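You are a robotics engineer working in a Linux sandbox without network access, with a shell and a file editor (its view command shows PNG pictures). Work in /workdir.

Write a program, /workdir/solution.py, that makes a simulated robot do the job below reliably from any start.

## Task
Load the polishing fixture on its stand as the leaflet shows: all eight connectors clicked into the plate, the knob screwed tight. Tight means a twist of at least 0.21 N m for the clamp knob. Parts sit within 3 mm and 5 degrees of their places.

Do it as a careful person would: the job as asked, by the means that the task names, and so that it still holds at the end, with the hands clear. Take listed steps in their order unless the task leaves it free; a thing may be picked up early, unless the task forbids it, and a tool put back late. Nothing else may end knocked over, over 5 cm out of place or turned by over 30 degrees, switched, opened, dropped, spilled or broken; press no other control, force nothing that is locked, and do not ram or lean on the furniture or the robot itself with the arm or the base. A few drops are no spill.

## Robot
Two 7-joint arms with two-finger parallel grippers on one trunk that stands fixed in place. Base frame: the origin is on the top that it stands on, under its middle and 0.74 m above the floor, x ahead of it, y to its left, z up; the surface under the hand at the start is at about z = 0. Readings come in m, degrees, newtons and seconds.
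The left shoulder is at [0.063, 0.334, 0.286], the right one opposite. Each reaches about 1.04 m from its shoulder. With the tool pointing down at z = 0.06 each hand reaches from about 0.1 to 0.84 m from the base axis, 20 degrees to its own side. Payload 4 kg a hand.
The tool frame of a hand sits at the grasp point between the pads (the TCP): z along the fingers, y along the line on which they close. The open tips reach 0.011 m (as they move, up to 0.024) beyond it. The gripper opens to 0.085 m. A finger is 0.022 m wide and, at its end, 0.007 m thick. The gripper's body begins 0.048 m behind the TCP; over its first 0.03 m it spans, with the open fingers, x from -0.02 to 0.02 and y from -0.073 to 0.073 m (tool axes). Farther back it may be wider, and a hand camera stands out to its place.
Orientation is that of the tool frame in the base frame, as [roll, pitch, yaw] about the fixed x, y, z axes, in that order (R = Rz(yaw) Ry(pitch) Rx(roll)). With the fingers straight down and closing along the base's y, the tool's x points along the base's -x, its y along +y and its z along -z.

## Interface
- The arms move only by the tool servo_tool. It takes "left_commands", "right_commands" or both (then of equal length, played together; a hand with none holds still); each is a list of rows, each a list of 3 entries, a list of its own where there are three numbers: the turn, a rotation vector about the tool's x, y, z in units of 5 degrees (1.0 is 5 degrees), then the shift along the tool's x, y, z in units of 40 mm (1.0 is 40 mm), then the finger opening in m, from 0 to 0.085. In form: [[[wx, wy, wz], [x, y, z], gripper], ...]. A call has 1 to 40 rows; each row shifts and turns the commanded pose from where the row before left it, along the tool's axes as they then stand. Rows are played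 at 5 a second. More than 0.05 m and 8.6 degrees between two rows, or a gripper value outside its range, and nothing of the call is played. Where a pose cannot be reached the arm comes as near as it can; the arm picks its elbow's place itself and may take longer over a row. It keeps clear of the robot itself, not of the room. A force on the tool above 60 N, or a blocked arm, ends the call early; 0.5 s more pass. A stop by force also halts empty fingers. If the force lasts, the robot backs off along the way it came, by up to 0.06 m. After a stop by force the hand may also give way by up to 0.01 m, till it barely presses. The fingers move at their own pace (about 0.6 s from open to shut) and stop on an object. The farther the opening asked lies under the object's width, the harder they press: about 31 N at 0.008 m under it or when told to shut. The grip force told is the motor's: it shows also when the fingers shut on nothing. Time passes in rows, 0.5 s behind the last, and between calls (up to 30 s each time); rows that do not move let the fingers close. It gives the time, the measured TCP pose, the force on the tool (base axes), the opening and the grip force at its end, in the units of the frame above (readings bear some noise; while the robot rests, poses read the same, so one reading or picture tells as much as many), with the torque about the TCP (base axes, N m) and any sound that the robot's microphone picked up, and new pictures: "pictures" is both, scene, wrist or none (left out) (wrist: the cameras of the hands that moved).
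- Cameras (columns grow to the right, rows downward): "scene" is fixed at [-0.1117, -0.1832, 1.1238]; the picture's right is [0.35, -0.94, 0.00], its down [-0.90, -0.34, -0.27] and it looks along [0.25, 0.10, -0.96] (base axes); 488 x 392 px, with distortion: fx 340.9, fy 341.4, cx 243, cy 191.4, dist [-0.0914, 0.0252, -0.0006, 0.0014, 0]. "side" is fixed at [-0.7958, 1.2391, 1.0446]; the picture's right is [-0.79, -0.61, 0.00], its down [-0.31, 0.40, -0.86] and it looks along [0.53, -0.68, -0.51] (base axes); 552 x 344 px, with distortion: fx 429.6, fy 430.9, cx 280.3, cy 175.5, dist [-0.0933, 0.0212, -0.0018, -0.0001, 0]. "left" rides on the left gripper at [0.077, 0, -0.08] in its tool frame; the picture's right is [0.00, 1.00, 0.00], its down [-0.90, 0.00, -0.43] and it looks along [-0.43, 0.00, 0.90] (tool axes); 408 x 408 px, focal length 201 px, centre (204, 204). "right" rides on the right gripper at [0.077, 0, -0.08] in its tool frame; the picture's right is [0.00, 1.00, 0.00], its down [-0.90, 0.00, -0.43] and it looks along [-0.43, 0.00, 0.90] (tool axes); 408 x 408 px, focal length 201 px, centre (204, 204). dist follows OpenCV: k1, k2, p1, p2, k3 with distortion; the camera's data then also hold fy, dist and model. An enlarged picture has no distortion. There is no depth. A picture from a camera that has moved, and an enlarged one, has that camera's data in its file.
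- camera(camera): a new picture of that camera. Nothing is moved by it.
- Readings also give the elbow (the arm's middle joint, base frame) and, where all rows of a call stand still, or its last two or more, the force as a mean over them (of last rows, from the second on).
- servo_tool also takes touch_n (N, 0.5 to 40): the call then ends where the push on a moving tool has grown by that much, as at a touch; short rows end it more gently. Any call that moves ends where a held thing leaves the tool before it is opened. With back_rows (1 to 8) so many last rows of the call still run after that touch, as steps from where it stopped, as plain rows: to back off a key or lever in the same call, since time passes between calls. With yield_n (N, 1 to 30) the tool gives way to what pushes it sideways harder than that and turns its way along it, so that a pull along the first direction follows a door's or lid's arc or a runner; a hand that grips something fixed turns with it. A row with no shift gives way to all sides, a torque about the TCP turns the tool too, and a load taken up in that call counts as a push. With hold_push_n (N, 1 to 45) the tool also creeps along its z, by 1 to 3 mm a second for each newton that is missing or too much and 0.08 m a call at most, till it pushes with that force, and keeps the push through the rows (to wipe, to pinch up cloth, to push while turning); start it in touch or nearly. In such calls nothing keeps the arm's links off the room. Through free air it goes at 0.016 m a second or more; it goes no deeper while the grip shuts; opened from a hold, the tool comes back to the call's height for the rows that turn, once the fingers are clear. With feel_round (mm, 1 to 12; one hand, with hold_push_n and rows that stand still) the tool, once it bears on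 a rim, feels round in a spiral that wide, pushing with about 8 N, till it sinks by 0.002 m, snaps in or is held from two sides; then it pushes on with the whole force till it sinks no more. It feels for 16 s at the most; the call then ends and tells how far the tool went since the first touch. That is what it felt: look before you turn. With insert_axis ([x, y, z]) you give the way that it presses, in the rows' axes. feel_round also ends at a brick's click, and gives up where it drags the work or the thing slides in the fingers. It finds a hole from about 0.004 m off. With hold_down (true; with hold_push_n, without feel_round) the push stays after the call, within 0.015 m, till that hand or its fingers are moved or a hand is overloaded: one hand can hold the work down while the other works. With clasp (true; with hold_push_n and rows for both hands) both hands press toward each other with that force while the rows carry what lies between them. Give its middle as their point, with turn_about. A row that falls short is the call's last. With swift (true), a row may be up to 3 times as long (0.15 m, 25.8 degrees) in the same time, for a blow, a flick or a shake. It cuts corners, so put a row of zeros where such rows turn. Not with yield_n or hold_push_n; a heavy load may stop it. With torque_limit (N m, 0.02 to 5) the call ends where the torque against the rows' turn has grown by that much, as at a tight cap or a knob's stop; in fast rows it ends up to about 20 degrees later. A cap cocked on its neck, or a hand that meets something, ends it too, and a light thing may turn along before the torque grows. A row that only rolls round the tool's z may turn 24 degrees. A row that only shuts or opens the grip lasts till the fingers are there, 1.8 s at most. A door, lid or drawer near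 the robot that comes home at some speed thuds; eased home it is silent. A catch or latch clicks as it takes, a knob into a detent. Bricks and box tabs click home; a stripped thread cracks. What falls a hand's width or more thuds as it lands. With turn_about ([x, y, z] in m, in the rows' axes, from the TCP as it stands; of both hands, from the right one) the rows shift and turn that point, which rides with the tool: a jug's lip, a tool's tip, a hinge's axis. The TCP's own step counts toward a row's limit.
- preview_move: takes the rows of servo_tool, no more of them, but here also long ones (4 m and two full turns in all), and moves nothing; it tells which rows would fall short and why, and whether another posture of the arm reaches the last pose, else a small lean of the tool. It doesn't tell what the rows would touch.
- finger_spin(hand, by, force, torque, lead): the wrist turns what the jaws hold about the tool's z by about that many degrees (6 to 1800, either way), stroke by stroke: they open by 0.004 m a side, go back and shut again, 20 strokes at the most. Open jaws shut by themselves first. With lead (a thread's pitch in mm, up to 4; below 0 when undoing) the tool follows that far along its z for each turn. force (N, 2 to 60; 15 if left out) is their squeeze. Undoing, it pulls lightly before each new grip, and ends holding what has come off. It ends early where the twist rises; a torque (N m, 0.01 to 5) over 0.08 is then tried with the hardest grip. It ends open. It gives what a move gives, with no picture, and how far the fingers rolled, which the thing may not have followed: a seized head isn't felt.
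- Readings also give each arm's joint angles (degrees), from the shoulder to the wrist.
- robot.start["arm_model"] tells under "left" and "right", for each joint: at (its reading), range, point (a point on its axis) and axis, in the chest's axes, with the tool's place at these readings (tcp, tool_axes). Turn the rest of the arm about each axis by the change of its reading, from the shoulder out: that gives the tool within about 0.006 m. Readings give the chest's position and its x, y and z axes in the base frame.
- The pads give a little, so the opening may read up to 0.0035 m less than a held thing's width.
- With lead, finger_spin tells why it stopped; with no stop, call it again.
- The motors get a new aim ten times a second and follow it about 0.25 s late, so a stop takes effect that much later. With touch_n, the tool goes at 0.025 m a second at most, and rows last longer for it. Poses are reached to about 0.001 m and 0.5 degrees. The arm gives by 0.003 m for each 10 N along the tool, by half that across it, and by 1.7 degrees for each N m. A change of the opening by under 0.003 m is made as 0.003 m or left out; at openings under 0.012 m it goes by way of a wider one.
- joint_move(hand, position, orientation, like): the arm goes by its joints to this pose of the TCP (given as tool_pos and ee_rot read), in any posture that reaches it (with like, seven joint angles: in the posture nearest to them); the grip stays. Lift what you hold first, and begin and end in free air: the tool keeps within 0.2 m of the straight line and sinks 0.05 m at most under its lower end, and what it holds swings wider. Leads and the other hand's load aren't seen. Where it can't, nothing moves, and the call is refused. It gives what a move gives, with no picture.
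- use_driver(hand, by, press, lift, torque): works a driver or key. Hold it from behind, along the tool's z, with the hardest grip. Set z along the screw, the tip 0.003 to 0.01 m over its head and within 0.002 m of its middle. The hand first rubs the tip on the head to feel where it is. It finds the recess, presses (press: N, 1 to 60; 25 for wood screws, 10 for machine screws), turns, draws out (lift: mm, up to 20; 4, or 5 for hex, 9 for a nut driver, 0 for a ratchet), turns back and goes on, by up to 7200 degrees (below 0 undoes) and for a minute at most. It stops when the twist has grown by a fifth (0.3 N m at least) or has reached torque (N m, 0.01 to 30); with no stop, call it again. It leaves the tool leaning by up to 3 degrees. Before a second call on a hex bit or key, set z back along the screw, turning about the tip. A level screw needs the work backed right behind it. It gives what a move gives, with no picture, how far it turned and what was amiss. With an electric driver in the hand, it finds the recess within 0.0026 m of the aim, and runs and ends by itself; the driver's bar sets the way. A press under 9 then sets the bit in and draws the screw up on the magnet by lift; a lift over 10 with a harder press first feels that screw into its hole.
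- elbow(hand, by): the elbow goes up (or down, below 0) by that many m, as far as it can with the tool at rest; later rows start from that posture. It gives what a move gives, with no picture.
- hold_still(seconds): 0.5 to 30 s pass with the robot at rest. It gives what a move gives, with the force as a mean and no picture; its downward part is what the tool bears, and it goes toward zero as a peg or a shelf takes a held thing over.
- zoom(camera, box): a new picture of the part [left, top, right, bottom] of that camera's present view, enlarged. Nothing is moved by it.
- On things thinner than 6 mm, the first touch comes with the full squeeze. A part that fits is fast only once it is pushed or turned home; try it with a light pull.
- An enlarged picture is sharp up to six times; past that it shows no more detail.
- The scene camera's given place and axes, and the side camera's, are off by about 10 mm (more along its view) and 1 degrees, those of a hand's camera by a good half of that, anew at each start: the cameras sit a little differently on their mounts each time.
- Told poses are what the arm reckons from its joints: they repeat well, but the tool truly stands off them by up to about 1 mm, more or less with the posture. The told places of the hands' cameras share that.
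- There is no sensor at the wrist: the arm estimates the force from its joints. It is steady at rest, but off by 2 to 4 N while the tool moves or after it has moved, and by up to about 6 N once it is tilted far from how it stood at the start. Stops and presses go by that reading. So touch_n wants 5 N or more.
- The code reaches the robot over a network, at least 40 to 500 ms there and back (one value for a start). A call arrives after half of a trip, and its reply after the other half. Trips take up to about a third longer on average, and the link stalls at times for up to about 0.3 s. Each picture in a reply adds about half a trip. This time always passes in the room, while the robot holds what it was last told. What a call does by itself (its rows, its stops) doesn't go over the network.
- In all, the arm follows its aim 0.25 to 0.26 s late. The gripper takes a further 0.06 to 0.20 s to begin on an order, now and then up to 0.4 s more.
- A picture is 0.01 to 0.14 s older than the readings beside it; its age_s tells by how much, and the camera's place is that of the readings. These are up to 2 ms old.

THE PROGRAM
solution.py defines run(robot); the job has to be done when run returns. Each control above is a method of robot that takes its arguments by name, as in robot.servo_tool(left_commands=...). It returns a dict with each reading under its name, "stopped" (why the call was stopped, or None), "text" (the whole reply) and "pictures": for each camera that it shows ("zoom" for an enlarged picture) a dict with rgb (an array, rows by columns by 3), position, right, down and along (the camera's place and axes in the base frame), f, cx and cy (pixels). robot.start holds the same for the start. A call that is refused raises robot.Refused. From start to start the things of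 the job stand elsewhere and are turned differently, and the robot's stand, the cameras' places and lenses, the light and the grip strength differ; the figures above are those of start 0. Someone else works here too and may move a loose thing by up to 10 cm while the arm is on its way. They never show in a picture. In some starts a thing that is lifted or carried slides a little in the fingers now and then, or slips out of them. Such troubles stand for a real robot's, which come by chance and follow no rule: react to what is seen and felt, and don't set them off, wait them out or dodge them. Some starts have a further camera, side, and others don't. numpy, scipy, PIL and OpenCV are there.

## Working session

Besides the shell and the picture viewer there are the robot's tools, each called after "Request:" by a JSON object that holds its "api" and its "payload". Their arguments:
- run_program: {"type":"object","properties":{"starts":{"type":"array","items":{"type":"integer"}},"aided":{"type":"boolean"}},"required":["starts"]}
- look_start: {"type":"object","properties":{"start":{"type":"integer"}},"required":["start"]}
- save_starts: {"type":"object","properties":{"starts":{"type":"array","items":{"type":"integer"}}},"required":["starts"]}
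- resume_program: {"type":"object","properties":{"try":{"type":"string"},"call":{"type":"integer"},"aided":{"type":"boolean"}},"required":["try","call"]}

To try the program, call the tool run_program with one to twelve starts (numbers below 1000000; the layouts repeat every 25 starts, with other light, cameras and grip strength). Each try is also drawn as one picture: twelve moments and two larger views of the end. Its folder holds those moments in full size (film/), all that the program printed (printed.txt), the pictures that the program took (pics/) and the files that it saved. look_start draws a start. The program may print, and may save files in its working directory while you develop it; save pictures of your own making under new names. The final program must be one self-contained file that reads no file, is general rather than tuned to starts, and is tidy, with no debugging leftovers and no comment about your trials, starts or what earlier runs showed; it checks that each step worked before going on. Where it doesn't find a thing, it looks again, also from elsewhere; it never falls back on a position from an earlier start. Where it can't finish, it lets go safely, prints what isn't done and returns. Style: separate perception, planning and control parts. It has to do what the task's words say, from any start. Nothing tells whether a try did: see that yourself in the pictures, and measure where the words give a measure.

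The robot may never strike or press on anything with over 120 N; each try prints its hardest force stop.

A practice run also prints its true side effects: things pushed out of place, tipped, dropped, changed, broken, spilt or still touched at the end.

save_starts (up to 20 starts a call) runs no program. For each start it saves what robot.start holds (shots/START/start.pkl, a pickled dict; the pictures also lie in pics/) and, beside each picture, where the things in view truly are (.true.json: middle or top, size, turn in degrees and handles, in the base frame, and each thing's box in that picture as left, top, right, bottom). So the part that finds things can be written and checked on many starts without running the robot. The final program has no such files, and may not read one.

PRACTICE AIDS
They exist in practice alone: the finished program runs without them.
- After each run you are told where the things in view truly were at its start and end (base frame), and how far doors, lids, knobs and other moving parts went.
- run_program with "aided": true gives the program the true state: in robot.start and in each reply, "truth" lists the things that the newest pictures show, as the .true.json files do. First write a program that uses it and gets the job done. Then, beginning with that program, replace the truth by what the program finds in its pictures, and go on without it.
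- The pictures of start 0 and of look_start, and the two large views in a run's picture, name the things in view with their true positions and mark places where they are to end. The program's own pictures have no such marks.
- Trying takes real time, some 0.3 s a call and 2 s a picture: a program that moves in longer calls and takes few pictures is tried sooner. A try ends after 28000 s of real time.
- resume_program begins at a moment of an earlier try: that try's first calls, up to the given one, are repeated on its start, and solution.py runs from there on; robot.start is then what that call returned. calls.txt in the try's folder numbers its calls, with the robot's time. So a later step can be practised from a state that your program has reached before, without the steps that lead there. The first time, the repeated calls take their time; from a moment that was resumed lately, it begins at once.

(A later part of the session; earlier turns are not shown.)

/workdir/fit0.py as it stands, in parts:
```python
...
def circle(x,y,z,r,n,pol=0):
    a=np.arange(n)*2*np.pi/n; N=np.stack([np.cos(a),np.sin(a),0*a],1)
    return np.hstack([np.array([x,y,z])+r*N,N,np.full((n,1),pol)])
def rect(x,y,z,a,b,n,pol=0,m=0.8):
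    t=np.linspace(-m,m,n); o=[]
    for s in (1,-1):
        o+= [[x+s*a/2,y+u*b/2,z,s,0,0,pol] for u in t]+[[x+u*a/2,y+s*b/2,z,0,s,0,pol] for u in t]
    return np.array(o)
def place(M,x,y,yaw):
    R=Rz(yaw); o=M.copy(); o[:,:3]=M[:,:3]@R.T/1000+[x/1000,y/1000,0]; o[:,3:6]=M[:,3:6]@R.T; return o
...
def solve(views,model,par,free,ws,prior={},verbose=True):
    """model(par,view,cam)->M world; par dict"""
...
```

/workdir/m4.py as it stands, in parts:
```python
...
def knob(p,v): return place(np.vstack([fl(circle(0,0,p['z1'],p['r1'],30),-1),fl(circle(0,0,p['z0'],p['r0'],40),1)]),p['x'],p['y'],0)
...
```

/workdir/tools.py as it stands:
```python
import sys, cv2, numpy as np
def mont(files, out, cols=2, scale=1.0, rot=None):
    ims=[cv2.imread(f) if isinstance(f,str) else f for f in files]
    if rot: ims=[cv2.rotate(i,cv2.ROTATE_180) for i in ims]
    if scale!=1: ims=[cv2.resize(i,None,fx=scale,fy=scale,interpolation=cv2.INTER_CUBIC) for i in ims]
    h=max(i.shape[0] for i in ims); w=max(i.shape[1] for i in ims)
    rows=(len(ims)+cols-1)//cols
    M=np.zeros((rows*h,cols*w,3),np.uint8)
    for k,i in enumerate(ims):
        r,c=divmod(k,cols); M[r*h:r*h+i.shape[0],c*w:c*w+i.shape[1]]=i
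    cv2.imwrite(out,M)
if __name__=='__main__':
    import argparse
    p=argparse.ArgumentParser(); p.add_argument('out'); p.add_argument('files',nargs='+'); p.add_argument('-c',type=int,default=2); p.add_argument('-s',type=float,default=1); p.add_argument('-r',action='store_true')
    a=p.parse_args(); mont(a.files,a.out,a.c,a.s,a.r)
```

Request:
{"api": "run_program", "payload": {"starts": [0,3,11], "aided": true}}

```text
start 0: the program ran to its end; ended at 48 s after 47 calls; force stops 0; side effects: none; picture: runs/008_start0/film.png
truly, at the start (base frame, m): polishing plate middle [0.221, 0.239, 0.047], turned 32.0 degrees; boot guide middle [0.197, 0.452, 0.015], turned -12.0 degrees; large ring weight middle [0.296, -0.411, 0.007], turned -36.0 degrees; small ring weight middle [0.011, -0.189, 0.007], turned -132.0 degrees; cured connector middle [0.213, -0.131, 0.036], turned -86.0 degrees; cured connector middle [0.216, -0.173, 0.036], turned -86.0 degrees; cured connector middle [0.219, -0.215, 0.036], turned -86.0 degrees; cured connector middle [0.221, -0.257, 0.036], turned -86.0 degrees; cured connector middle [0.341, -0.121, 0.036], turned -112.0 degrees; cured connector middle [0.326, -0.16, 0.036], turned -112.0 degrees; cured connector middle [0.31, -0.199, 0.036], turned -112.0 degrees; cured connector middle [0.295, -0.238, 0.036], turned -112.0 degrees; clamp knob middle [0.121, -0.059, 0.009], turned -91.0 degrees; leaflet middle [0.509, -0.003, 0.133], turned -93.0 degrees; far connector holder middle [0.318, -0.179, 0.009], turned -112.0 degrees; near connector holder middle [0.217, -0.194, 0.009], turned -86.0 degrees
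truly, at the end (base frame, m): polishing plate middle [0.221, 0.239, 0.047], turned 32.0 degrees; boot guide middle [0.197, 0.452, 0.015], turned -12.0 degrees; large ring weight middle [0.296, -0.411, 0.007], turned -36.0 degrees; small ring weight middle [0.011, -0.189, 0.007], turned -132.0 degrees; cured connector middle [0.213, -0.131, 0.036], turned -86.0 degrees; cured connector middle [0.216, -0.173, 0.036], turned -86.0 degrees; cured connector middle [0.219, -0.215, 0.036], turned -86.0 degrees; cured connector middle [0.221, -0.257, 0.036], turned -86.0 degrees; cured connector middle [0.31, -0.199, 0.036], turned -112.0 degrees; cured connector middle [0.295, -0.238, 0.036], turned -112.0 degrees; clamp knob middle [0.121, -0.059, 0.009], turned -91.0 degrees; leaflet middle [0.509, -0.003, 0.133], turned -93.0 degrees

start 3: the program ran to its end; ended at 55 s after 47 calls; force stops 0; side effects: none; picture: runs/008_start3/film.png
truly, at the start (base frame, m): polishing plate middle [0.213, 0.188, 0.047], turned 156.0 degrees; boot guide middle [0.264, 0.451, 0.015], turned 110.0 degrees; large ring weight middle [0.281, -0.431, 0.007], turned 53.0 degrees; small ring weight middle [0.486, -0.26, 0.007], turned -78.0 degrees; cured connector middle [0.161, -0.05, 0.036], turned -86.0 degrees; cured connector middle [0.164, -0.092, 0.036], turned -86.0 degrees; cured connector middle [0.167, -0.134, 0.036], turned -86.0 degrees; cured connector middle [0.323, -0.126, 0.036], turned -88.0 degrees; cured connector middle [0.325, -0.168, 0.036], turned -88.0 degrees; cured connector middle [0.326, -0.21, 0.036], turned -88.0 degrees; cured connector middle [0.328, -0.252, 0.036], turned -88.0 degrees; clamp knob middle [0.339, 0.158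, 0.009], turned -15.0 degrees; leaflet middle [0.492, 0.058, 0.133], turned -88.0 degrees; far connector holder middle [0.326, -0.189, 0.009], turned -88.0 degrees; near connector holder middle [0.166, -0.113, 0.009], turned -86.0 degrees
truly, at the end (base frame, m): polishing plate middle [0.213, 0.188, 0.047], turned 156.0 degrees; boot guide middle [0.264, 0.451, 0.015], turned 110.0 degrees; large ring weight middle [0.281, -0.431, 0.007], turned 53.0 degrees; small ring weight middle [0.486, -0.26, 0.007], turned -78.0 degrees; cured connector middle [0.161, -0.05, 0.036], turned -86.0 degrees; cured connector middle [0.164, -0.092, 0.036], turned -86.0 degrees; cured connector middle [0.167, -0.134, 0.036], turned -86.0 degrees; cured connector middle [0.17, -0.176, 0.036], turned -86.0 degrees; cured connector middle [0.323, -0.126, 0.036], turned -88.0 degrees; cured connector middle [0.325, -0.168, 0.036], turned -88.0 degrees; cured connector middle [0.326, -0.21, 0.036], turned -88.0 degrees; cured connector middle [0.328, -0.252, 0.036], turned -88.0 degrees; clamp knob middle [0.339, 0.158, 0.009], turned -15.0 degrees; leaflet middle [0.492, 0.058, 0.133], turned -88.0 degrees; near connector holder middle [0.166, -0.113, 0.009], turned -86.0 degrees

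start 11: the program ran to its end; ended at 53 s after 47 calls; force stops 0; side effects: none; picture: runs/008_start11/film.png
truly, at the start (base frame, m): polishing plate middle [0.183, 0.195, 0.047], turned 92.0 degrees; boot guide middle [0.231, 0.401, 0.015], turned 153.0 degrees; large ring weight middle [0.302, -0.396, 0.007], turned -81.0 degrees; small ring weight middle [0.047, -0.129, 0.007], turned -53.0 degrees; cured connector middle [0.212, -0.124, 0.036], turned -85.0 degrees; cured connector middle [0.215, -0.166, 0.036], turned -85.0 degrees; cured connector middle [0.218, -0.208, 0.036], turned -85.0 degrees; cured connector middle [0.222, -0.25, 0.036], turned -85.0 degrees; cured connector middle [0.312, -0.121, 0.036], turned -69.0 degrees; cured connector middle [0.327, -0.16, 0.036], turned -69.0 degrees; cured connector middle [0.343, -0.2, 0.036], turned -69.0 degrees; cured connector middle [0.358, -0.239, 0.036], turned -69.0 degrees; clamp knob middle [0.366, 0.227, 0.009], turned -37.0 degrees; leaflet middle [0.523, -0.08, 0.133], turned -89.0 degrees; far connector holder middle [0.335, -0.18, 0.009], turned -69.0 degrees; near connector holder middle [0.217, -0.187, 0.009], turned -85.0 degrees
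truly, at the end (base frame, m): polishing plate middle [0.183, 0.195, 0.047], turned 92.0 degrees; boot guide middle [0.231, 0.401, 0.015], turned 153.0 degrees; large ring weight middle [0.302, -0.396, 0.007], turned -81.0 degrees; small ring weight middle [0.047, -0.129, 0.007], turned -53.0 degrees; cured connector middle [0.212, -0.124, 0.036], turned -85.0 degrees; cured connector middle [0.215, -0.166, 0.036], turned -85.0 degrees; cured connector middle [0.218, -0.208, 0.036], turned -85.0 degrees; cured connector middle [0.222, -0.25, 0.036], turned -85.0 degrees; cured connector middle [0.312, -0.121, 0.036], turned -69.0 degrees; cured connector middle [0.327, -0.16, 0.036], turned -69.0 degrees; cured connector middle [0.343, -0.2, 0.036], turned -69.0 degrees; cured connector middle [0.358, -0.239, 0.036], turned -69.0 degrees; clamp knob middle [0.366, 0.227, 0.009], turned -37.0 degrees; near connector holder middle [0.217, -0.187, 0.009], turned -85.0 degrees
```

```bash
cd /workdir; python3 - <<'EOF'
import pickle, cv2, numpy as np
from tools import mont
ims=[]
for s in (0,3):
  L=pickle.load(open(f'runs/008_start{s}/log.pkl','rb'))
  for i,e in enumerate(L):
    if e['tag'] in('open','shut','start') and e['side']==('left' if s==0 else 'right'):
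        im=cv2.cvtColor(e['pic']['rgb'],cv2.COLOR_RGB2BGR).copy(); im=(255*(im/255.)**0.7).astype(np.uint8); cv2.putText(im,f"{i} {e['tag']} {e['gap']}",(3,18),0,0.6,(0,0,255),2); ims.append(im)
mont(ims,'v/a.png',5,0.95)
EOF
```

```text
(no output)
```

View /workdir/v/a.png

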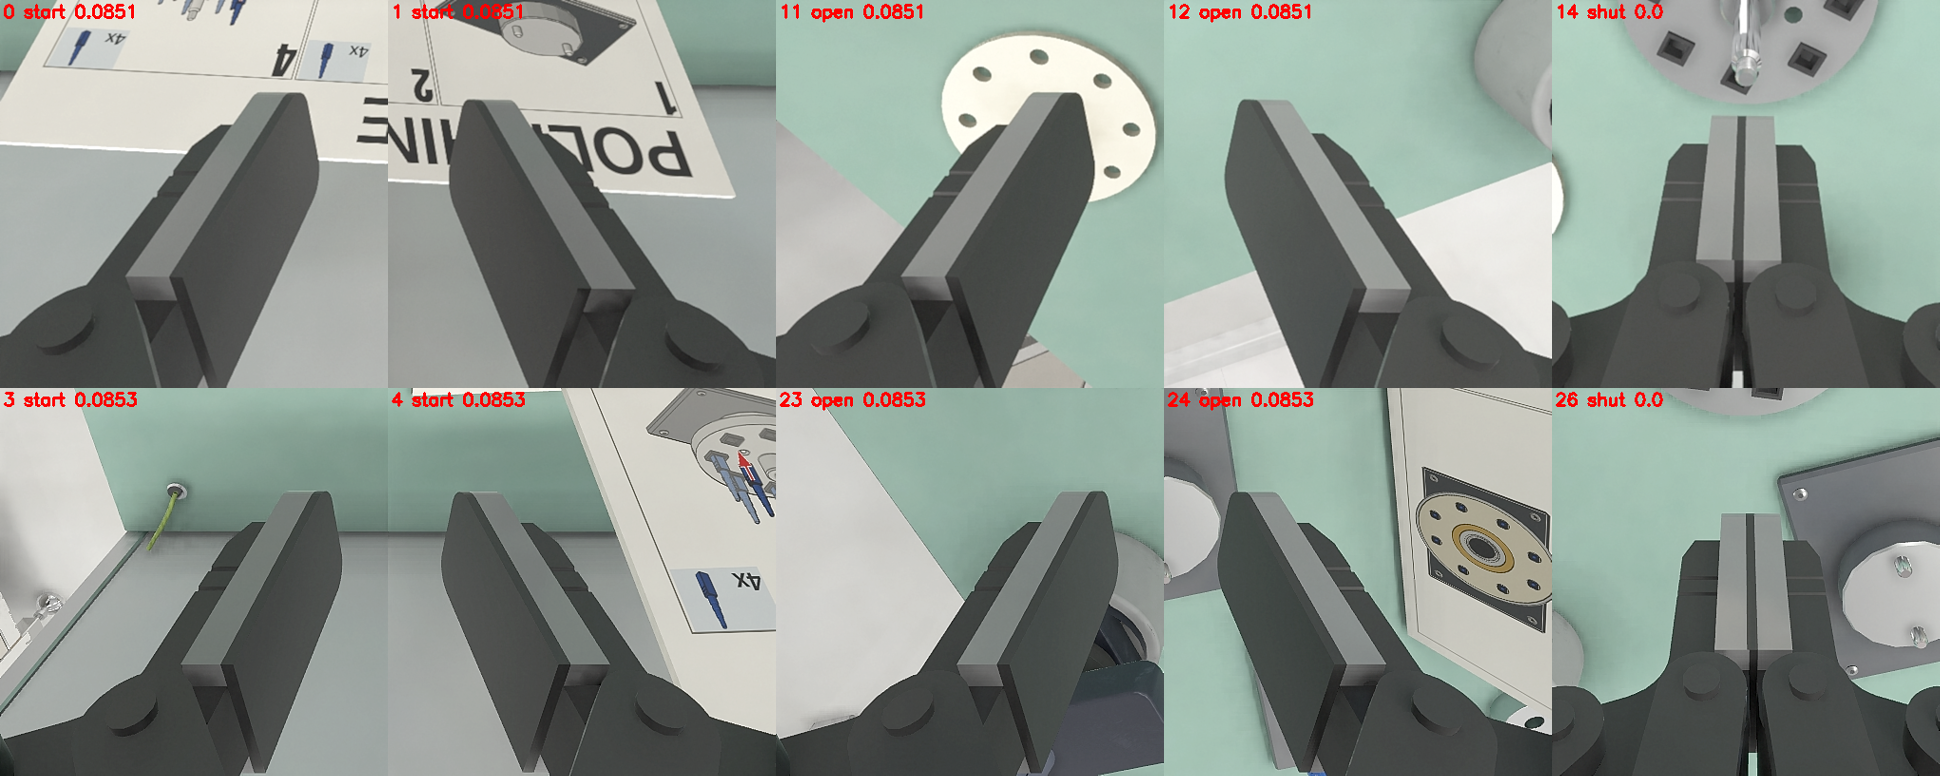

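```bash
cd /workdir; cat > m5.py <<'EOF'
from fit0 import *
def fl(M,f): return np.hstack([M,np.full((len(M),1),f)])
def model(p,v):
    o=[fl(circle(0,0,p['zt'],64.92,60),-1)]
    for k in range(8):
        a=np.radians(22.5+45*k); x,y=48*np.cos(a),48*np.sin(a)
        o+=[fl(rect(x,y,p['zt'],15.22,14.2,4,1),1),fl(rect(x,y,p['zt']+3,15.22,14.2,4,1),-1)]
    for s in (1,-1): o.append(fl(circle(s*26,0,p['zt'],4.58,14,1),0))
    return place(np.vstack(o),p['x'],p['y'],p['yaw'])
C=['c%d'%i for i in range(6)]; out={}
for s in (0,3,11):
  L=pickle.load(open(f'runs/008_start{s}/log.pkl','rb')); t=[t for t in L[-1]['truth'] if t['name']=='polishing plate'][0]
  for side in ('left','right'):
    V=[e for e in L if e['tag']=='plate' and e['side']==side]
    par=dict(x=t['centre'][0]*1000,y=t['centre'][1]*1000,yaw=t['yaw'],zt=10,pp=-.5,**{k:0 for k in C})
    pr={k:(0,5 if i<3 else .6) for i,k in enumerate(C)}
    par,_=solve(V,model,par,C,[22,14,8,5],pr,verbose=False)
    par,_=solve(V,model,par,['x','y','yaw','zt']+C,[4,3],pr,verbose=False)
    vs=['v%d%s'%(k,a) for k in range(len(V)) for a in 'xyz']; par.update({k:0 for k in vs}); pr.update({k:(0,.3) for k in vs})
    par,cs=solve(V,model,par,['x','y','yaw','zt']+C+vs,[2,2],pr,verbose=False)
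    print(s,side,t['centre'],t['yaw'],[round(float(par[k]),2) for k in ['x','y','yaw','zt']+C],round(max(abs(par[k]) for k in vs),2)); out[s,side]=[par[k] for k in C]
pickle.dump(out,open('cals.pkl','wb'))
EOF
time python3 m5.py
```

```text
0 left [0.221, 0.239, 0.047] 32.0 [222.0, 239.4, 32.0, 10.64, 0.81, -1.47, 1.96, 0.56, -0.33, -0.72] 0.28
0 right [0.221, 0.239, 0.047] 32.0 [221.25, 239.18, 31.69, 10.13, 3.91, -0.21, 6.93, -0.33, -0.34, -0.51] 0.23
3 left [0.213, 0.188, 0.047] 156.0 [213.67, 187.7, 155.94, 10.98, -2.24, -0.53, -6.73, -0.24, 0.56, 0.38] 0.33
3 right [0.213, 0.188, 0.047] 156.0 [213.73, 187.47, 156.03, 10.25, -1.63, -4.89, -5.25, 0.47, 0.39, -0.3] 0.14
11 left [0.183, 0.195, 0.047] 92.0 [182.75, 194.85, 91.61, 10.79, 4.86, 3.66, -10.04, 0.48, -0.47, 0.44] 0.39
11 right [0.183, 0.195, 0.047] 92.0 [182.21, 194.96, 91.42, 10.58, -1.01, 1.75, -3.56, 0.05, -0.29, 0.52] 0.39
real	0m17.730s
user	0m24.705s
sys	0m0.253s
```

```bash
cd /workdir; cat > m6.py <<'EOF'
from fit0 import *
from tools import mont
cals=pickle.load(open('cals.pkl','rb'))
A0=np.array([[0,1,0],[-0.9026,0,-0.4305],[-0.4305,0,0.9026]]).T
V=[]
for s in (0,3,11):
  L=pickle.load(open(f'runs/008_start{s}/log.pkl','rb'))
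  for e in L:
    if e['tag'] in('start','open','reopen','startfull','openfull','reopenfull'): e['key']=(s,e['side']); V.append(e)
print(np.mean([e['R'].T@(e['pic']['position']-e['p']) for e in V],0), np.mean([e['R'].T@e['pic']['along'] for e in V],0))
def tcam(e,cal):
    p=e['pic']; return np.array([76.6,0,-79.5])+A0@np.array(cal[:3]), A0@Rot.from_rotvec(np.radians(cal[3:6])).as_matrix(), p['f'],p['cx']-.5,p['cy']-.5
def backp(c,uv,ax,val):
    d=c[1]@np.array([(uv[0]-c[3])/c[2],(uv[1]-c[4])/c[2],1]); return c[0]+d*(val-c[0][ax])/d[ax]
if __name__=='__main__':
    e=[v for v in V if v['key']==(0,'left') and v['tag']=='open'][0]; c=tcam(e,cals[0,'left'])
    def m(x,y): return ((x-776)/.95,y/.95)
    for n,uv,ax,val in (('far edge a',(1091,195),1,-42.55),('far edge b',(1003,383),1,-42.55),('tip a',(1082,108),1,-42.55),('tip b',(1093,160),1,-42.55),('light out',(902,277),0,11),('light in',(946,277),0,11),('rubber',(957,277),0,11),('light out2',(1020,110),0,11),('tip',(1050,92),0,10),('back a',(878,285),0,6.5),('back b',(930,205),0,6.5)):
        print(n,backp(c,m(*uv),ax,val).round(2))
    e=[v for v in V if v['key']==(0,'left') and v['tag']=='openfull'][0]
    im=cv2.cvtColor(e['pic']['rgb'],cv2.COLOR_RGB2BGR)[270:]; im=(255*(im/255.)**0.6).astype(np.uint8); cv2.imwrite('v/a.png',cv2.resize(im,None,fx=4,fy=4,interpolation=cv2.INTER_CUBIC))
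EOF
python3 m6.py
```

```text
[ 7.70050561e-02 -5.15234562e-05 -7.96125726e-02] [-4.30613071e-01  1.09237650e-04  9.02544452e-01]
far edge a [-10.71 -42.55   7.59]
far edge b [-10.43 -42.55 -24.65]
tip a [  6.01 -42.55  10.43]
tip b [ -5.67 -42.55  10.73]
light out [ 11.   -49.06 -25.96]
light in [ 11.   -44.05 -25.87]
rubber [ 11.   -42.8  -25.85]
light out2 [ 11.   -48.94   3.6 ]
tip [ 10.   -46.84   9.45]
back a [  6.5  -54.67 -23.61]
back b [  6.5  -55.55 -11.23]
```

View /workdir/v/a.png

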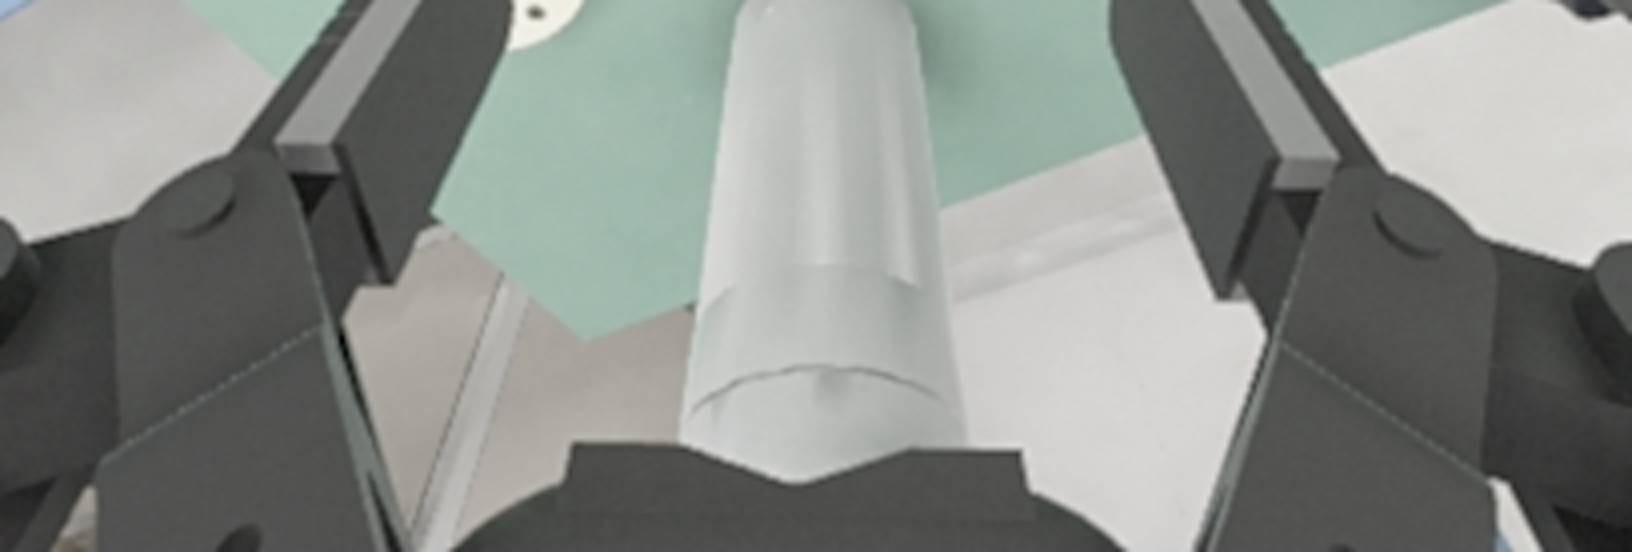

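```bash
cd /workdir; cat > src/a_geom.py <<'EOF'
"""Load the polishing fixture: plate, eight connectors, boot guide, two ring weights, clamp knob.

The file has four parts. Perception turns pictures into poses of parts, planning turns poses into
grasps and paths, control drives the arms, and the job runs the steps of the leaflet and checks each.
Lengths are in metres and angles in degrees, unless a name or a docstring says millimetres.
"""
import itertools
from dataclasses import dataclass, field

import cv2
import numpy as np
from scipy.spatial.transform import Rotation

cv2.setNumThreads(1)

MM = 1e-3
UP = np.array([0.0, 0.0, 1.0])


# ======================================================================================================
# Geometry
# ======================================================================================================

def frame(position=(0, 0, 0), turn=None):
    pose = np.eye(4)
    pose[:3, 3] = position
    if turn is not None:
        pose[:3, :3] = turn
    return pose


def turning(vector):
    """The matrix of a rotation vector in degrees."""
    return cv2.Rodrigues(np.radians(np.asarray(vector, float)))[0]


def turn_vector(turn):
    return Rotation.from_matrix(turn).as_rotvec(degrees=True)


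def upright(x, y, z=0.0, yaw=0.0):
    return frame((x, y, z), turning((0, 0, yaw)))


def inverse(pose):
    return frame(-pose[:3, :3].T @ pose[:3, 3], pose[:3, :3].T)


def apply(pose, points):
    return np.asarray(points) @ pose[:3, :3].T + pose[:3, 3]


def shifted(pose, by):
    return frame(pose[:3, 3] + by, pose[:3, :3])


def yaw_of(pose):
    return np.degrees(np.arctan2(pose[1, 0], pose[0, 0]))


def lean_of(pose):
    return np.degrees(np.arccos(np.clip(pose[2, 2], -1, 1)))


def heading(angle):
    return np.array([np.cos(np.radians(angle)), np.sin(np.radians(angle)), 0.0])


def unit(vectors):
    return vectors / np.maximum(np.linalg.norm(vectors, axis=-1, keepdims=True), 1e-12)


def apart(one, other):
    """The level distance between two poses."""
    return np.hypot(*(one[:2, 3] - other[:2, 3]))


def pointing_down(yaw, tilt=0.0):
    """Tool axes with the camera side towards yaw; a positive tilt raises the camera side."""
    return turning((0, 0, yaw)) @ np.diag([1.0, -1.0, -1.0]) @ turning((0, tilt, 0))
EOF
cat > src/b_view.py <<'EOF'


# ======================================================================================================
# Perception
# ======================================================================================================

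CAMERA_MOUNT = frame((0.077, 0.0, -0.0796), np.array([[0, -0.90254, -0.43061], [1, 0, 0], [0, -0.43061, 0.90254]]))
HAND_FOCAL, HAND_PIXELS = 201.3, 408


class View:
    """A picture and the camera that took it; a hand's picture also knows where the tool stood."""

    def __init__(self, picture, mount=None, gap=None):
        self.image = picture["rgb"].astype(np.float32)
        axes = np.stack([picture["right"], picture["down"], picture["along"]], axis=1)
        self.pose = frame(picture["position"], Rotation.from_matrix(axes).as_matrix())
        self.tool, self.gap = None, gap
        if mount is not None:
            self.tool = self.pose @ inverse(CAMERA_MOUNT)
            self.pose = self.tool @ mount
        self.eye = self.pose[:3, 3]
        self.focal = np.array([picture["f"], picture.get("fy", picture["f"])])
        self.centre = np.array([picture["cx"], picture["cy"]]) - 0.5
        self.distortion = picture.get("dist")
        self.size = np.array(self.image.shape[1::-1])

    def project(self, points):
        local = (points - self.eye) @ self.pose[:3, :3]
        flat = local[..., :2] / np.maximum(local[..., 2:], 1e-4)
        if self.distortion is not None:
            k1, k2, p1, p2, k3 = self.distortion
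            x, y = np.moveaxis(np.clip(flat, -2, 2), -1, 0)
            r2 = x * x + y * y
            scale = 1 + r2 * (k1 + r2 * (k2 + r2 * k3))
            flat = np.stack([x * scale + 2 * p1 * x * y + p2 * (r2 + 2 * x * x),
                             y * scale + 2 * p2 * x * y + p1 * (r2 + 2 * y * y)], axis=-1)
        return flat * self.focal + self.centre

    def shows(self, pixels, border=2):
        return np.all((pixels >= border) & (pixels <= self.size - 1 - border), axis=-1)

    def pixels_per_mm(self, point):
        return self.focal[0] * MM / max((point - self.eye) @ self.pose[:3, 2], 0.01)


def sample(image, pixels):
    return cv2.remap(image, pixels.astype(np.float32), None, cv2.INTER_LINEAR, borderMode=cv2.BORDER_REPLICATE)


class Outline:
    """Sample points on the edges of a part, in its own frame.

    Each has a tangent and an outward normal. Its contrast is 1 where the picture is brighter outside
    the edge, -1 where it is darker and 0 where either can be. Its facing is 1 if the edge shows only
    while its normal faces the camera, -1 if only while it faces away, and 0 if it always shows.
    """

    def __init__(self, *pieces):
        self.rows = np.vstack(pieces)
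        self.points = self.rows[:, 0:3] * MM
        self.tangents, self.normals = self.rows[:, 3:6], self.rows[:, 6:9]
        self.contrast, self.facing = self.rows[:, 9], self.rows[:, 10]


def edge_rows(points, tangents, normals, contrast, facing):
    ones = np.ones((len(points), 1))
    return np.hstack([points, ones * tangents, ones * normals, ones * contrast, ones * facing])


def line_edge(start, end, normal, count, contrast=0, facing=0):
    """Samples on a straight edge given in millimetres."""
    return edge_rows(np.linspace(start, end, count), unit(np.subtract(end, start, dtype=float)), normal, contrast, facing)


def circle_edge(centre, radius, count, contrast=0, facing=0):
    """Samples on a level circle given in millimetres."""
    normals = np.array([heading(angle) for angle in np.arange(count) * 360 / count])
    return edge_rows(np.add(centre, radius * normals), np.cross(UP, normals), normals, contrast, facing)


def polygon_edge(centre, sides, count, contrast=0, facing=0):
    """Samples on a level polygon; each side is (direction, distance, half length) in millimetres."""
    rows = []
    for direction, distance, half in sides:
        normal, along = heading(direction), heading(direction + 90) * half * 0.8
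        middle = np.add(centre, normal * distance)
        rows.append(line_edge(middle - along, middle + along, normal, count, contrast, facing))
    return np.vstack(rows)


def rectangle_edge(centre, length, width, count, contrast=0, facing=0):
    sides = [(0, length / 2, width / 2), (90, width / 2, length / 2), (180, length / 2, width / 2), (270, width / 2, length / 2)]
    return polygon_edge(centre, sides, count, contrast, facing)


def block_edge(centre, length, width, height, count, contrast):
    """The silhouette of a block: its foot on the near sides, its top on the far ones."""
    return np.vstack([rectangle_edge(centre, length, width, count, contrast, 1),
                      rectangle_edge(np.add(centre, height * UP), length, width, count, contrast, -1)])


PROFILE_STEP = 0.5
SLOPE_KERNEL = (lambda s: (s * np.exp(-s * s / 1.3) / np.sum(s * s * np.exp(-s * s / 1.3)))[None])(np.arange(-5, 6) * PROFILE_STEP)
FAINTEST_EDGE = 2.0


def find_edges(view, outline, pose, window):
    """Look across each visible sample for an edge.

    Gives the samples' indices, the normals in the picture, the pixels found and whether one was found.
    """
    points, turn = apply(pose, outline.points), pose[:3, :3].T
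    normals = outline.normals @ turn
    pixels = view.project(points)
    visible = view.shows(pixels) & (outline.facing * np.sum((view.eye - points) * normals, axis=1) >= 0)
    if view.gap is not None:
        visible &= ~behind_hand(view, points)
    index = np.flatnonzero(visible)
    if not len(index):
        return index, np.zeros((0, 2)), np.zeros((0, 2)), np.zeros(0, bool)
    points, pixels = points[index], pixels[index]
    along = unit(view.project(points + 1e-4 * outline.tangents[index] @ turn) - pixels)
    across = along[:, ::-1] * (1, -1)
    across *= np.where(np.sum(across * (view.project(points + 1e-4 * normals[index]) - pixels), axis=1) < 0, -1, 1)[:, None]
    reach = int(window / PROFILE_STEP) + 6
    offsets = np.arange(-reach, reach + 1) * PROFILE_STEP
    line = pixels[:, None] + across[:, None] * offsets[:, None]
    profile = sum(sample(view.image, line + side * along[:, None]) for side in (-1.2, 0, 1.2)) / 3
    slope = cv2.filter2D(profile, -1, SLOPE_KERNEL)[:, 5:-5]
    strength = np.sqrt(np.mean(slope ** 2, axis=2))
    left, middle, right, offsets = strength[:, :-2], strength[:, 1:-1], strength[:, 2:], offsets[6:-6]
    peak = (middle >= left) & (middle > right) & (middle > FAINTEST_EDGE)
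    peak &= outline.contrast[index, None] * slope[:, 1:-1].sum(axis=2) >= 0
    merit = peak * np.sqrt(middle) * np.exp(-0.5 * (offsets / window) ** 2)
    best = np.arange(len(index)), merit.argmax(axis=1)
    nudge = 0.5 * (left[best] - right[best]) / np.minimum(left[best] - 2 * middle[best] + right[best], -1e-6)
    found = pixels + across * (offsets[best[1]] + PROFILE_STEP * np.clip(nudge, -1, 1))[:, None]
    return index, across, found, peak[best]


@dataclass
class Fit:
    """A fitted pose, the share of the visible samples that lie on an edge, and the share that is visible."""
    pose: np.ndarray
    score: float
    seen: float


def fit_outline(views, outline, pose, spread, windows, axes=None, tolerance=0.8):
    """Move an outline onto the edges in the views.

    spread tells how far the pose may be off along (mm) and about (degrees) the given axes, the base's
    by default. windows are the pixels searched to either side, round by round.
    """
    axes = np.eye(3) if axes is None else axes
    spread = np.maximum(spread, 1e-4)
    change = np.zeros(6)

    def moved(by):
        return frame(pose[:3, 3] + axes @ by[:3] * MM, turning(axes @ by[3:]) @ pose[:3, :3])

    def misses(by):
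        at = moved(by)
        return np.concatenate([np.sum((view.project(apply(at, outline.points[index])) - found) * across, axis=1)
                               for view, (index, across, found, _) in zip(views, edges)])

    for window in windows:
        edges = [find_edges(view, outline, moved(change), window) for view in views]
        found_any = np.concatenate([edge[3] for edge in edges])
        if found_any.sum() < 5:
            return Fit(moved(change), 0.0, 0.0)
        miss = misses(change)
        jacobian = np.stack([(misses(change + 0.01 * step) - miss) / 0.01 for step in np.eye(6)], axis=1)
        step = np.zeros(6)
        for scale in window * np.array([1.0, 0.5, 0.3, 0.2, 0.15, 0.15]):
            weight = found_any / (1 + ((miss + jacobian @ step) / scale) ** 2) ** 2 / max(scale, 0.6) ** 2
            normal = (jacobian.T * weight) @ jacobian + np.diag(spread ** -2.0)
            step = -np.linalg.solve(normal, (jacobian.T * weight) @ miss + change / spread ** 2)
        change += step
    on_edge = found_any & (np.abs(misses(change)) < tolerance)
    expected = len(views) * np.sum(np.where(outline.facing == 0, 1.0, 0.5))
    return Fit(moved(change), float(on_edge.mean()), len(on_edge) / expected)
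EOF
cat > m7.py <<'EOF'
import pickle
exec(open('src/a_geom.py').read()+open('src/b_view.py').read())
from scipy.optimize import least_squares
from tools import mont
np.set_printoptions(precision=2,suppress=True,linewidth=160)
cals=pickle.load(open('cals.pkl','rb'))
G={}
for s in (0,3,11):
  for e in pickle.load(open(f'runs/008_start{s}/log.pkl','rb')):
    if e['tag'] in('start','open','reopen'): G.setdefault((s,e['side'],e['tag']),[]).append(e)
def true_mount(k): c=cals[k[:2]]; return CAMERA_MOUNT@frame(np.array(c[:3])*MM,turning(c[3:]))
def fingers(p,gap):
    g=gap/2/MM; o=[]
    for s in (1,-1):
        o+=[line_edge((p['xf'],s*g,-24),(p['xf'],s*(g+p['sk']),4),(-1,0,0),20,1),
            line_edge((-5.5,s*(g+p['sk']),p['zt']),(5.5,s*(g+p['sk']),p['zt']),(0,0,1),10,1),
            line_edge((p['xn'],s*(g+p['yi']),-24.5),(p['xn'],s*(g+p['yi']+p['sk']),3),(0,s,0),20,1),
            line_edge((p['xn'],s*(g+p['yo']),-24.5),(p['xn'],s*(g+p['yo']+p['sk']),-3),(0,s,0),16,-1),
            line_edge((p['xn'],s*(g+2),p['zu']),(p['xn'],s*(g+5.5),p['zu']),(0,0,1),8,0),
            line_edge((9.7,s*(g+1.5),p['zc']),(9.7,s*(g+5.5),p['zc']),(0,0,1),8,0),
            line_edge((p['xb'],s*(g+p['yb']),-22),(p['xb'],s*(g+p['yb2']),-12),(0,s,0),8,1)]
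    return Outline(*o)
p=dict(xf=-10.8,sk=0,zt=10.6,xn=11,yi=1.3,yo=6.4,zu=-26,zc=9.7,xb=6.5,yb=12.3,yb2=12.9)
Vs={k:[View(e['pic'],true_mount(k)) for e in es] for k,es in G.items()}
free=['xf','sk','zt','yi','yo','zu','zc','yb','yb2','xn']
keys=sorted(cals); d={k:np.zeros(6) for k in keys}
def pose(v,k,d): return v.tool@frame(d[k[:2]][:3]*MM,turning(d[k[:2]][3:]))
for w in (6,4,3,2,2):
    E={k:[find_edges(v,fingers(p,G[k][0]['gap']),pose(v,k,d),w) for v in Vs[k]] for k in Vs}
    def res(x):
        q=dict(p,**dict(zip(free,x))); dd=dict(zip(keys,x[len(free):].reshape(-1,6))); o=[]; F={g:fingers(q,g) for g in {G[k][0]['gap'] for k in G}}
        for k in Vs:
            for v,(i,n,f,ok) in zip(Vs[k],E[k]): o.append(np.sum((v.project(apply(pose(v,k,dd),F[G[k][0]['gap']].points[i]))-f)*n,1)[ok])
        return np.concatenate(o+[(x[len(free):].reshape(-1,6)/[.5,.3,.5,.15,.15,.15]).ravel()*.3])
    r=least_squares(res,np.concatenate([[p[k] for k in free]]+[d[k] for k in keys]),loss='cauchy',f_scale=max(.3,w/6),max_nfev=6)
    p.update(zip(free,r.x)); d=dict(zip(keys,r.x[len(free):].reshape(-1,6)))
print({k:round(float(v),2) for k,v in p.items()},np.median(np.abs(r.fun)))
for k in sorted(Vs):
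    f=fit_outline(Vs[k],fingers(p,G[k][0]['gap']),Vs[k][0].tool,(5,5,5,1,1,1),(3,2,2),Vs[k][0].tool[:3,:3]); D=inverse(Vs[k][0].tool)@f.pose
    print(k,G[k][0]['gap'],D[:3,3]/MM,turn_vector(D[:3,:3]),round(f.score,2))
EOF
time python3 m7.py
```

```text
{'xf': -10.73, 'sk': -0.04, 'zt': 11.32, 'xn': 11.24, 'yi': 1.53, 'yo': 6.57, 'zu': -26.0, 'zc': 10.0, 'xb': 6.5, 'yb': 12.3, 'yb2': 12.91} 0.15299178729148333
(0, 'left', 'open') 0.0851 [ 0.22 -0.18  0.02] [-0.01 -0.04 -0.03] 0.91
(0, 'left', 'reopen') 0.0851 [ 0.23 -0.18  0.02] [-0.02 -0.04 -0.05] 0.91
(0, 'left', 'start') 0.0851 [ 0.25 -0.13  0.  ] [-0.01 -0.05 -0.05] 0.89
(0, 'right', 'open') 0.0851 [0.13 0.17 0.19] [-0.13 -0.1   0.44] 0.75
(0, 'right', 'reopen') 0.0848 [0.24 0.05 0.53] [-0.01 -0.02  0.2 ] 0.88
(0, 'right', 'start') 0.0851 [0.17 0.02 0.59] [0.   0.05 0.14] 0.91
(3, 'left', 'open') 0.0853 [ 0.15 -0.09 -0.14] [-0.03  0.06  0.01] 0.91
(3, 'left', 'reopen') 0.0849 [ 0.16 -0.09  0.03] [-0.01  0.07  0.03] 0.91
(3, 'left', 'start') 0.0853 [ 0.2  -0.1  -0.09] [ 0.01  0.09 -0.07] 0.85
(3, 'right', 'open') 0.0853 [0.03 0.49 0.22] [-0.16 -0.21  0.22] 0.71
(3, 'right', 'reopen') 0.0853 [-0.19  0.22  0.53] [-0.21  0.14  0.16] 0.46
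(3, 'right', 'start') 0.0853 [-0.01  0.29  0.68] [ 0.02 -0.06 -0.09] 0.91
(11, 'left', 'open') 0.0853 [-0.26 -0.15  0.62] [-0.01  0.35 -0.  ] 0.91
(11, 'left', 'reopen') 0.0853 [-0.24 -0.09  0.5 ] [-0.04  0.32  0.06] 0.91
(11, 'left', 'start') 0.0853 [-0.29 -0.05  0.47] [-0.08  0.29  0.08] 0.9
(11, 'right', 'open') 0.0853 [ 0.24 -0.13  0.15] [-0.01  0.05  0.21] 0.79
(11, 'right', 'reopen') 0.0853 [ 0.27 -0.16  0.04] [-0.04  0.05  0.23] 0.8
(11, 'right', 'start') 0.0853 [ 0.26 -0.08  0.12] [-0.06  0.09  0.19] 0.88
real	0m2.703s
user	0m3.476s
sys	0m0.170s
```

```bash
cd /workdir; ls; wc src/*
```

```text
base0.py
cal0.pkl
cals.pkl
exp.py
fit0.py
m1.py
m2.py
m3.py
m4.py
m5.py
m6.py
m7.py
par0.pkl
pics
runs
shots
solution.py
src
start0
t.py
tools.py
v
   80   255  2251 src/a_geom.py
  183  1144  8878 src/b_view.py
   58   437  3430 src/kin_test.py
  321  1836 14559 total
```

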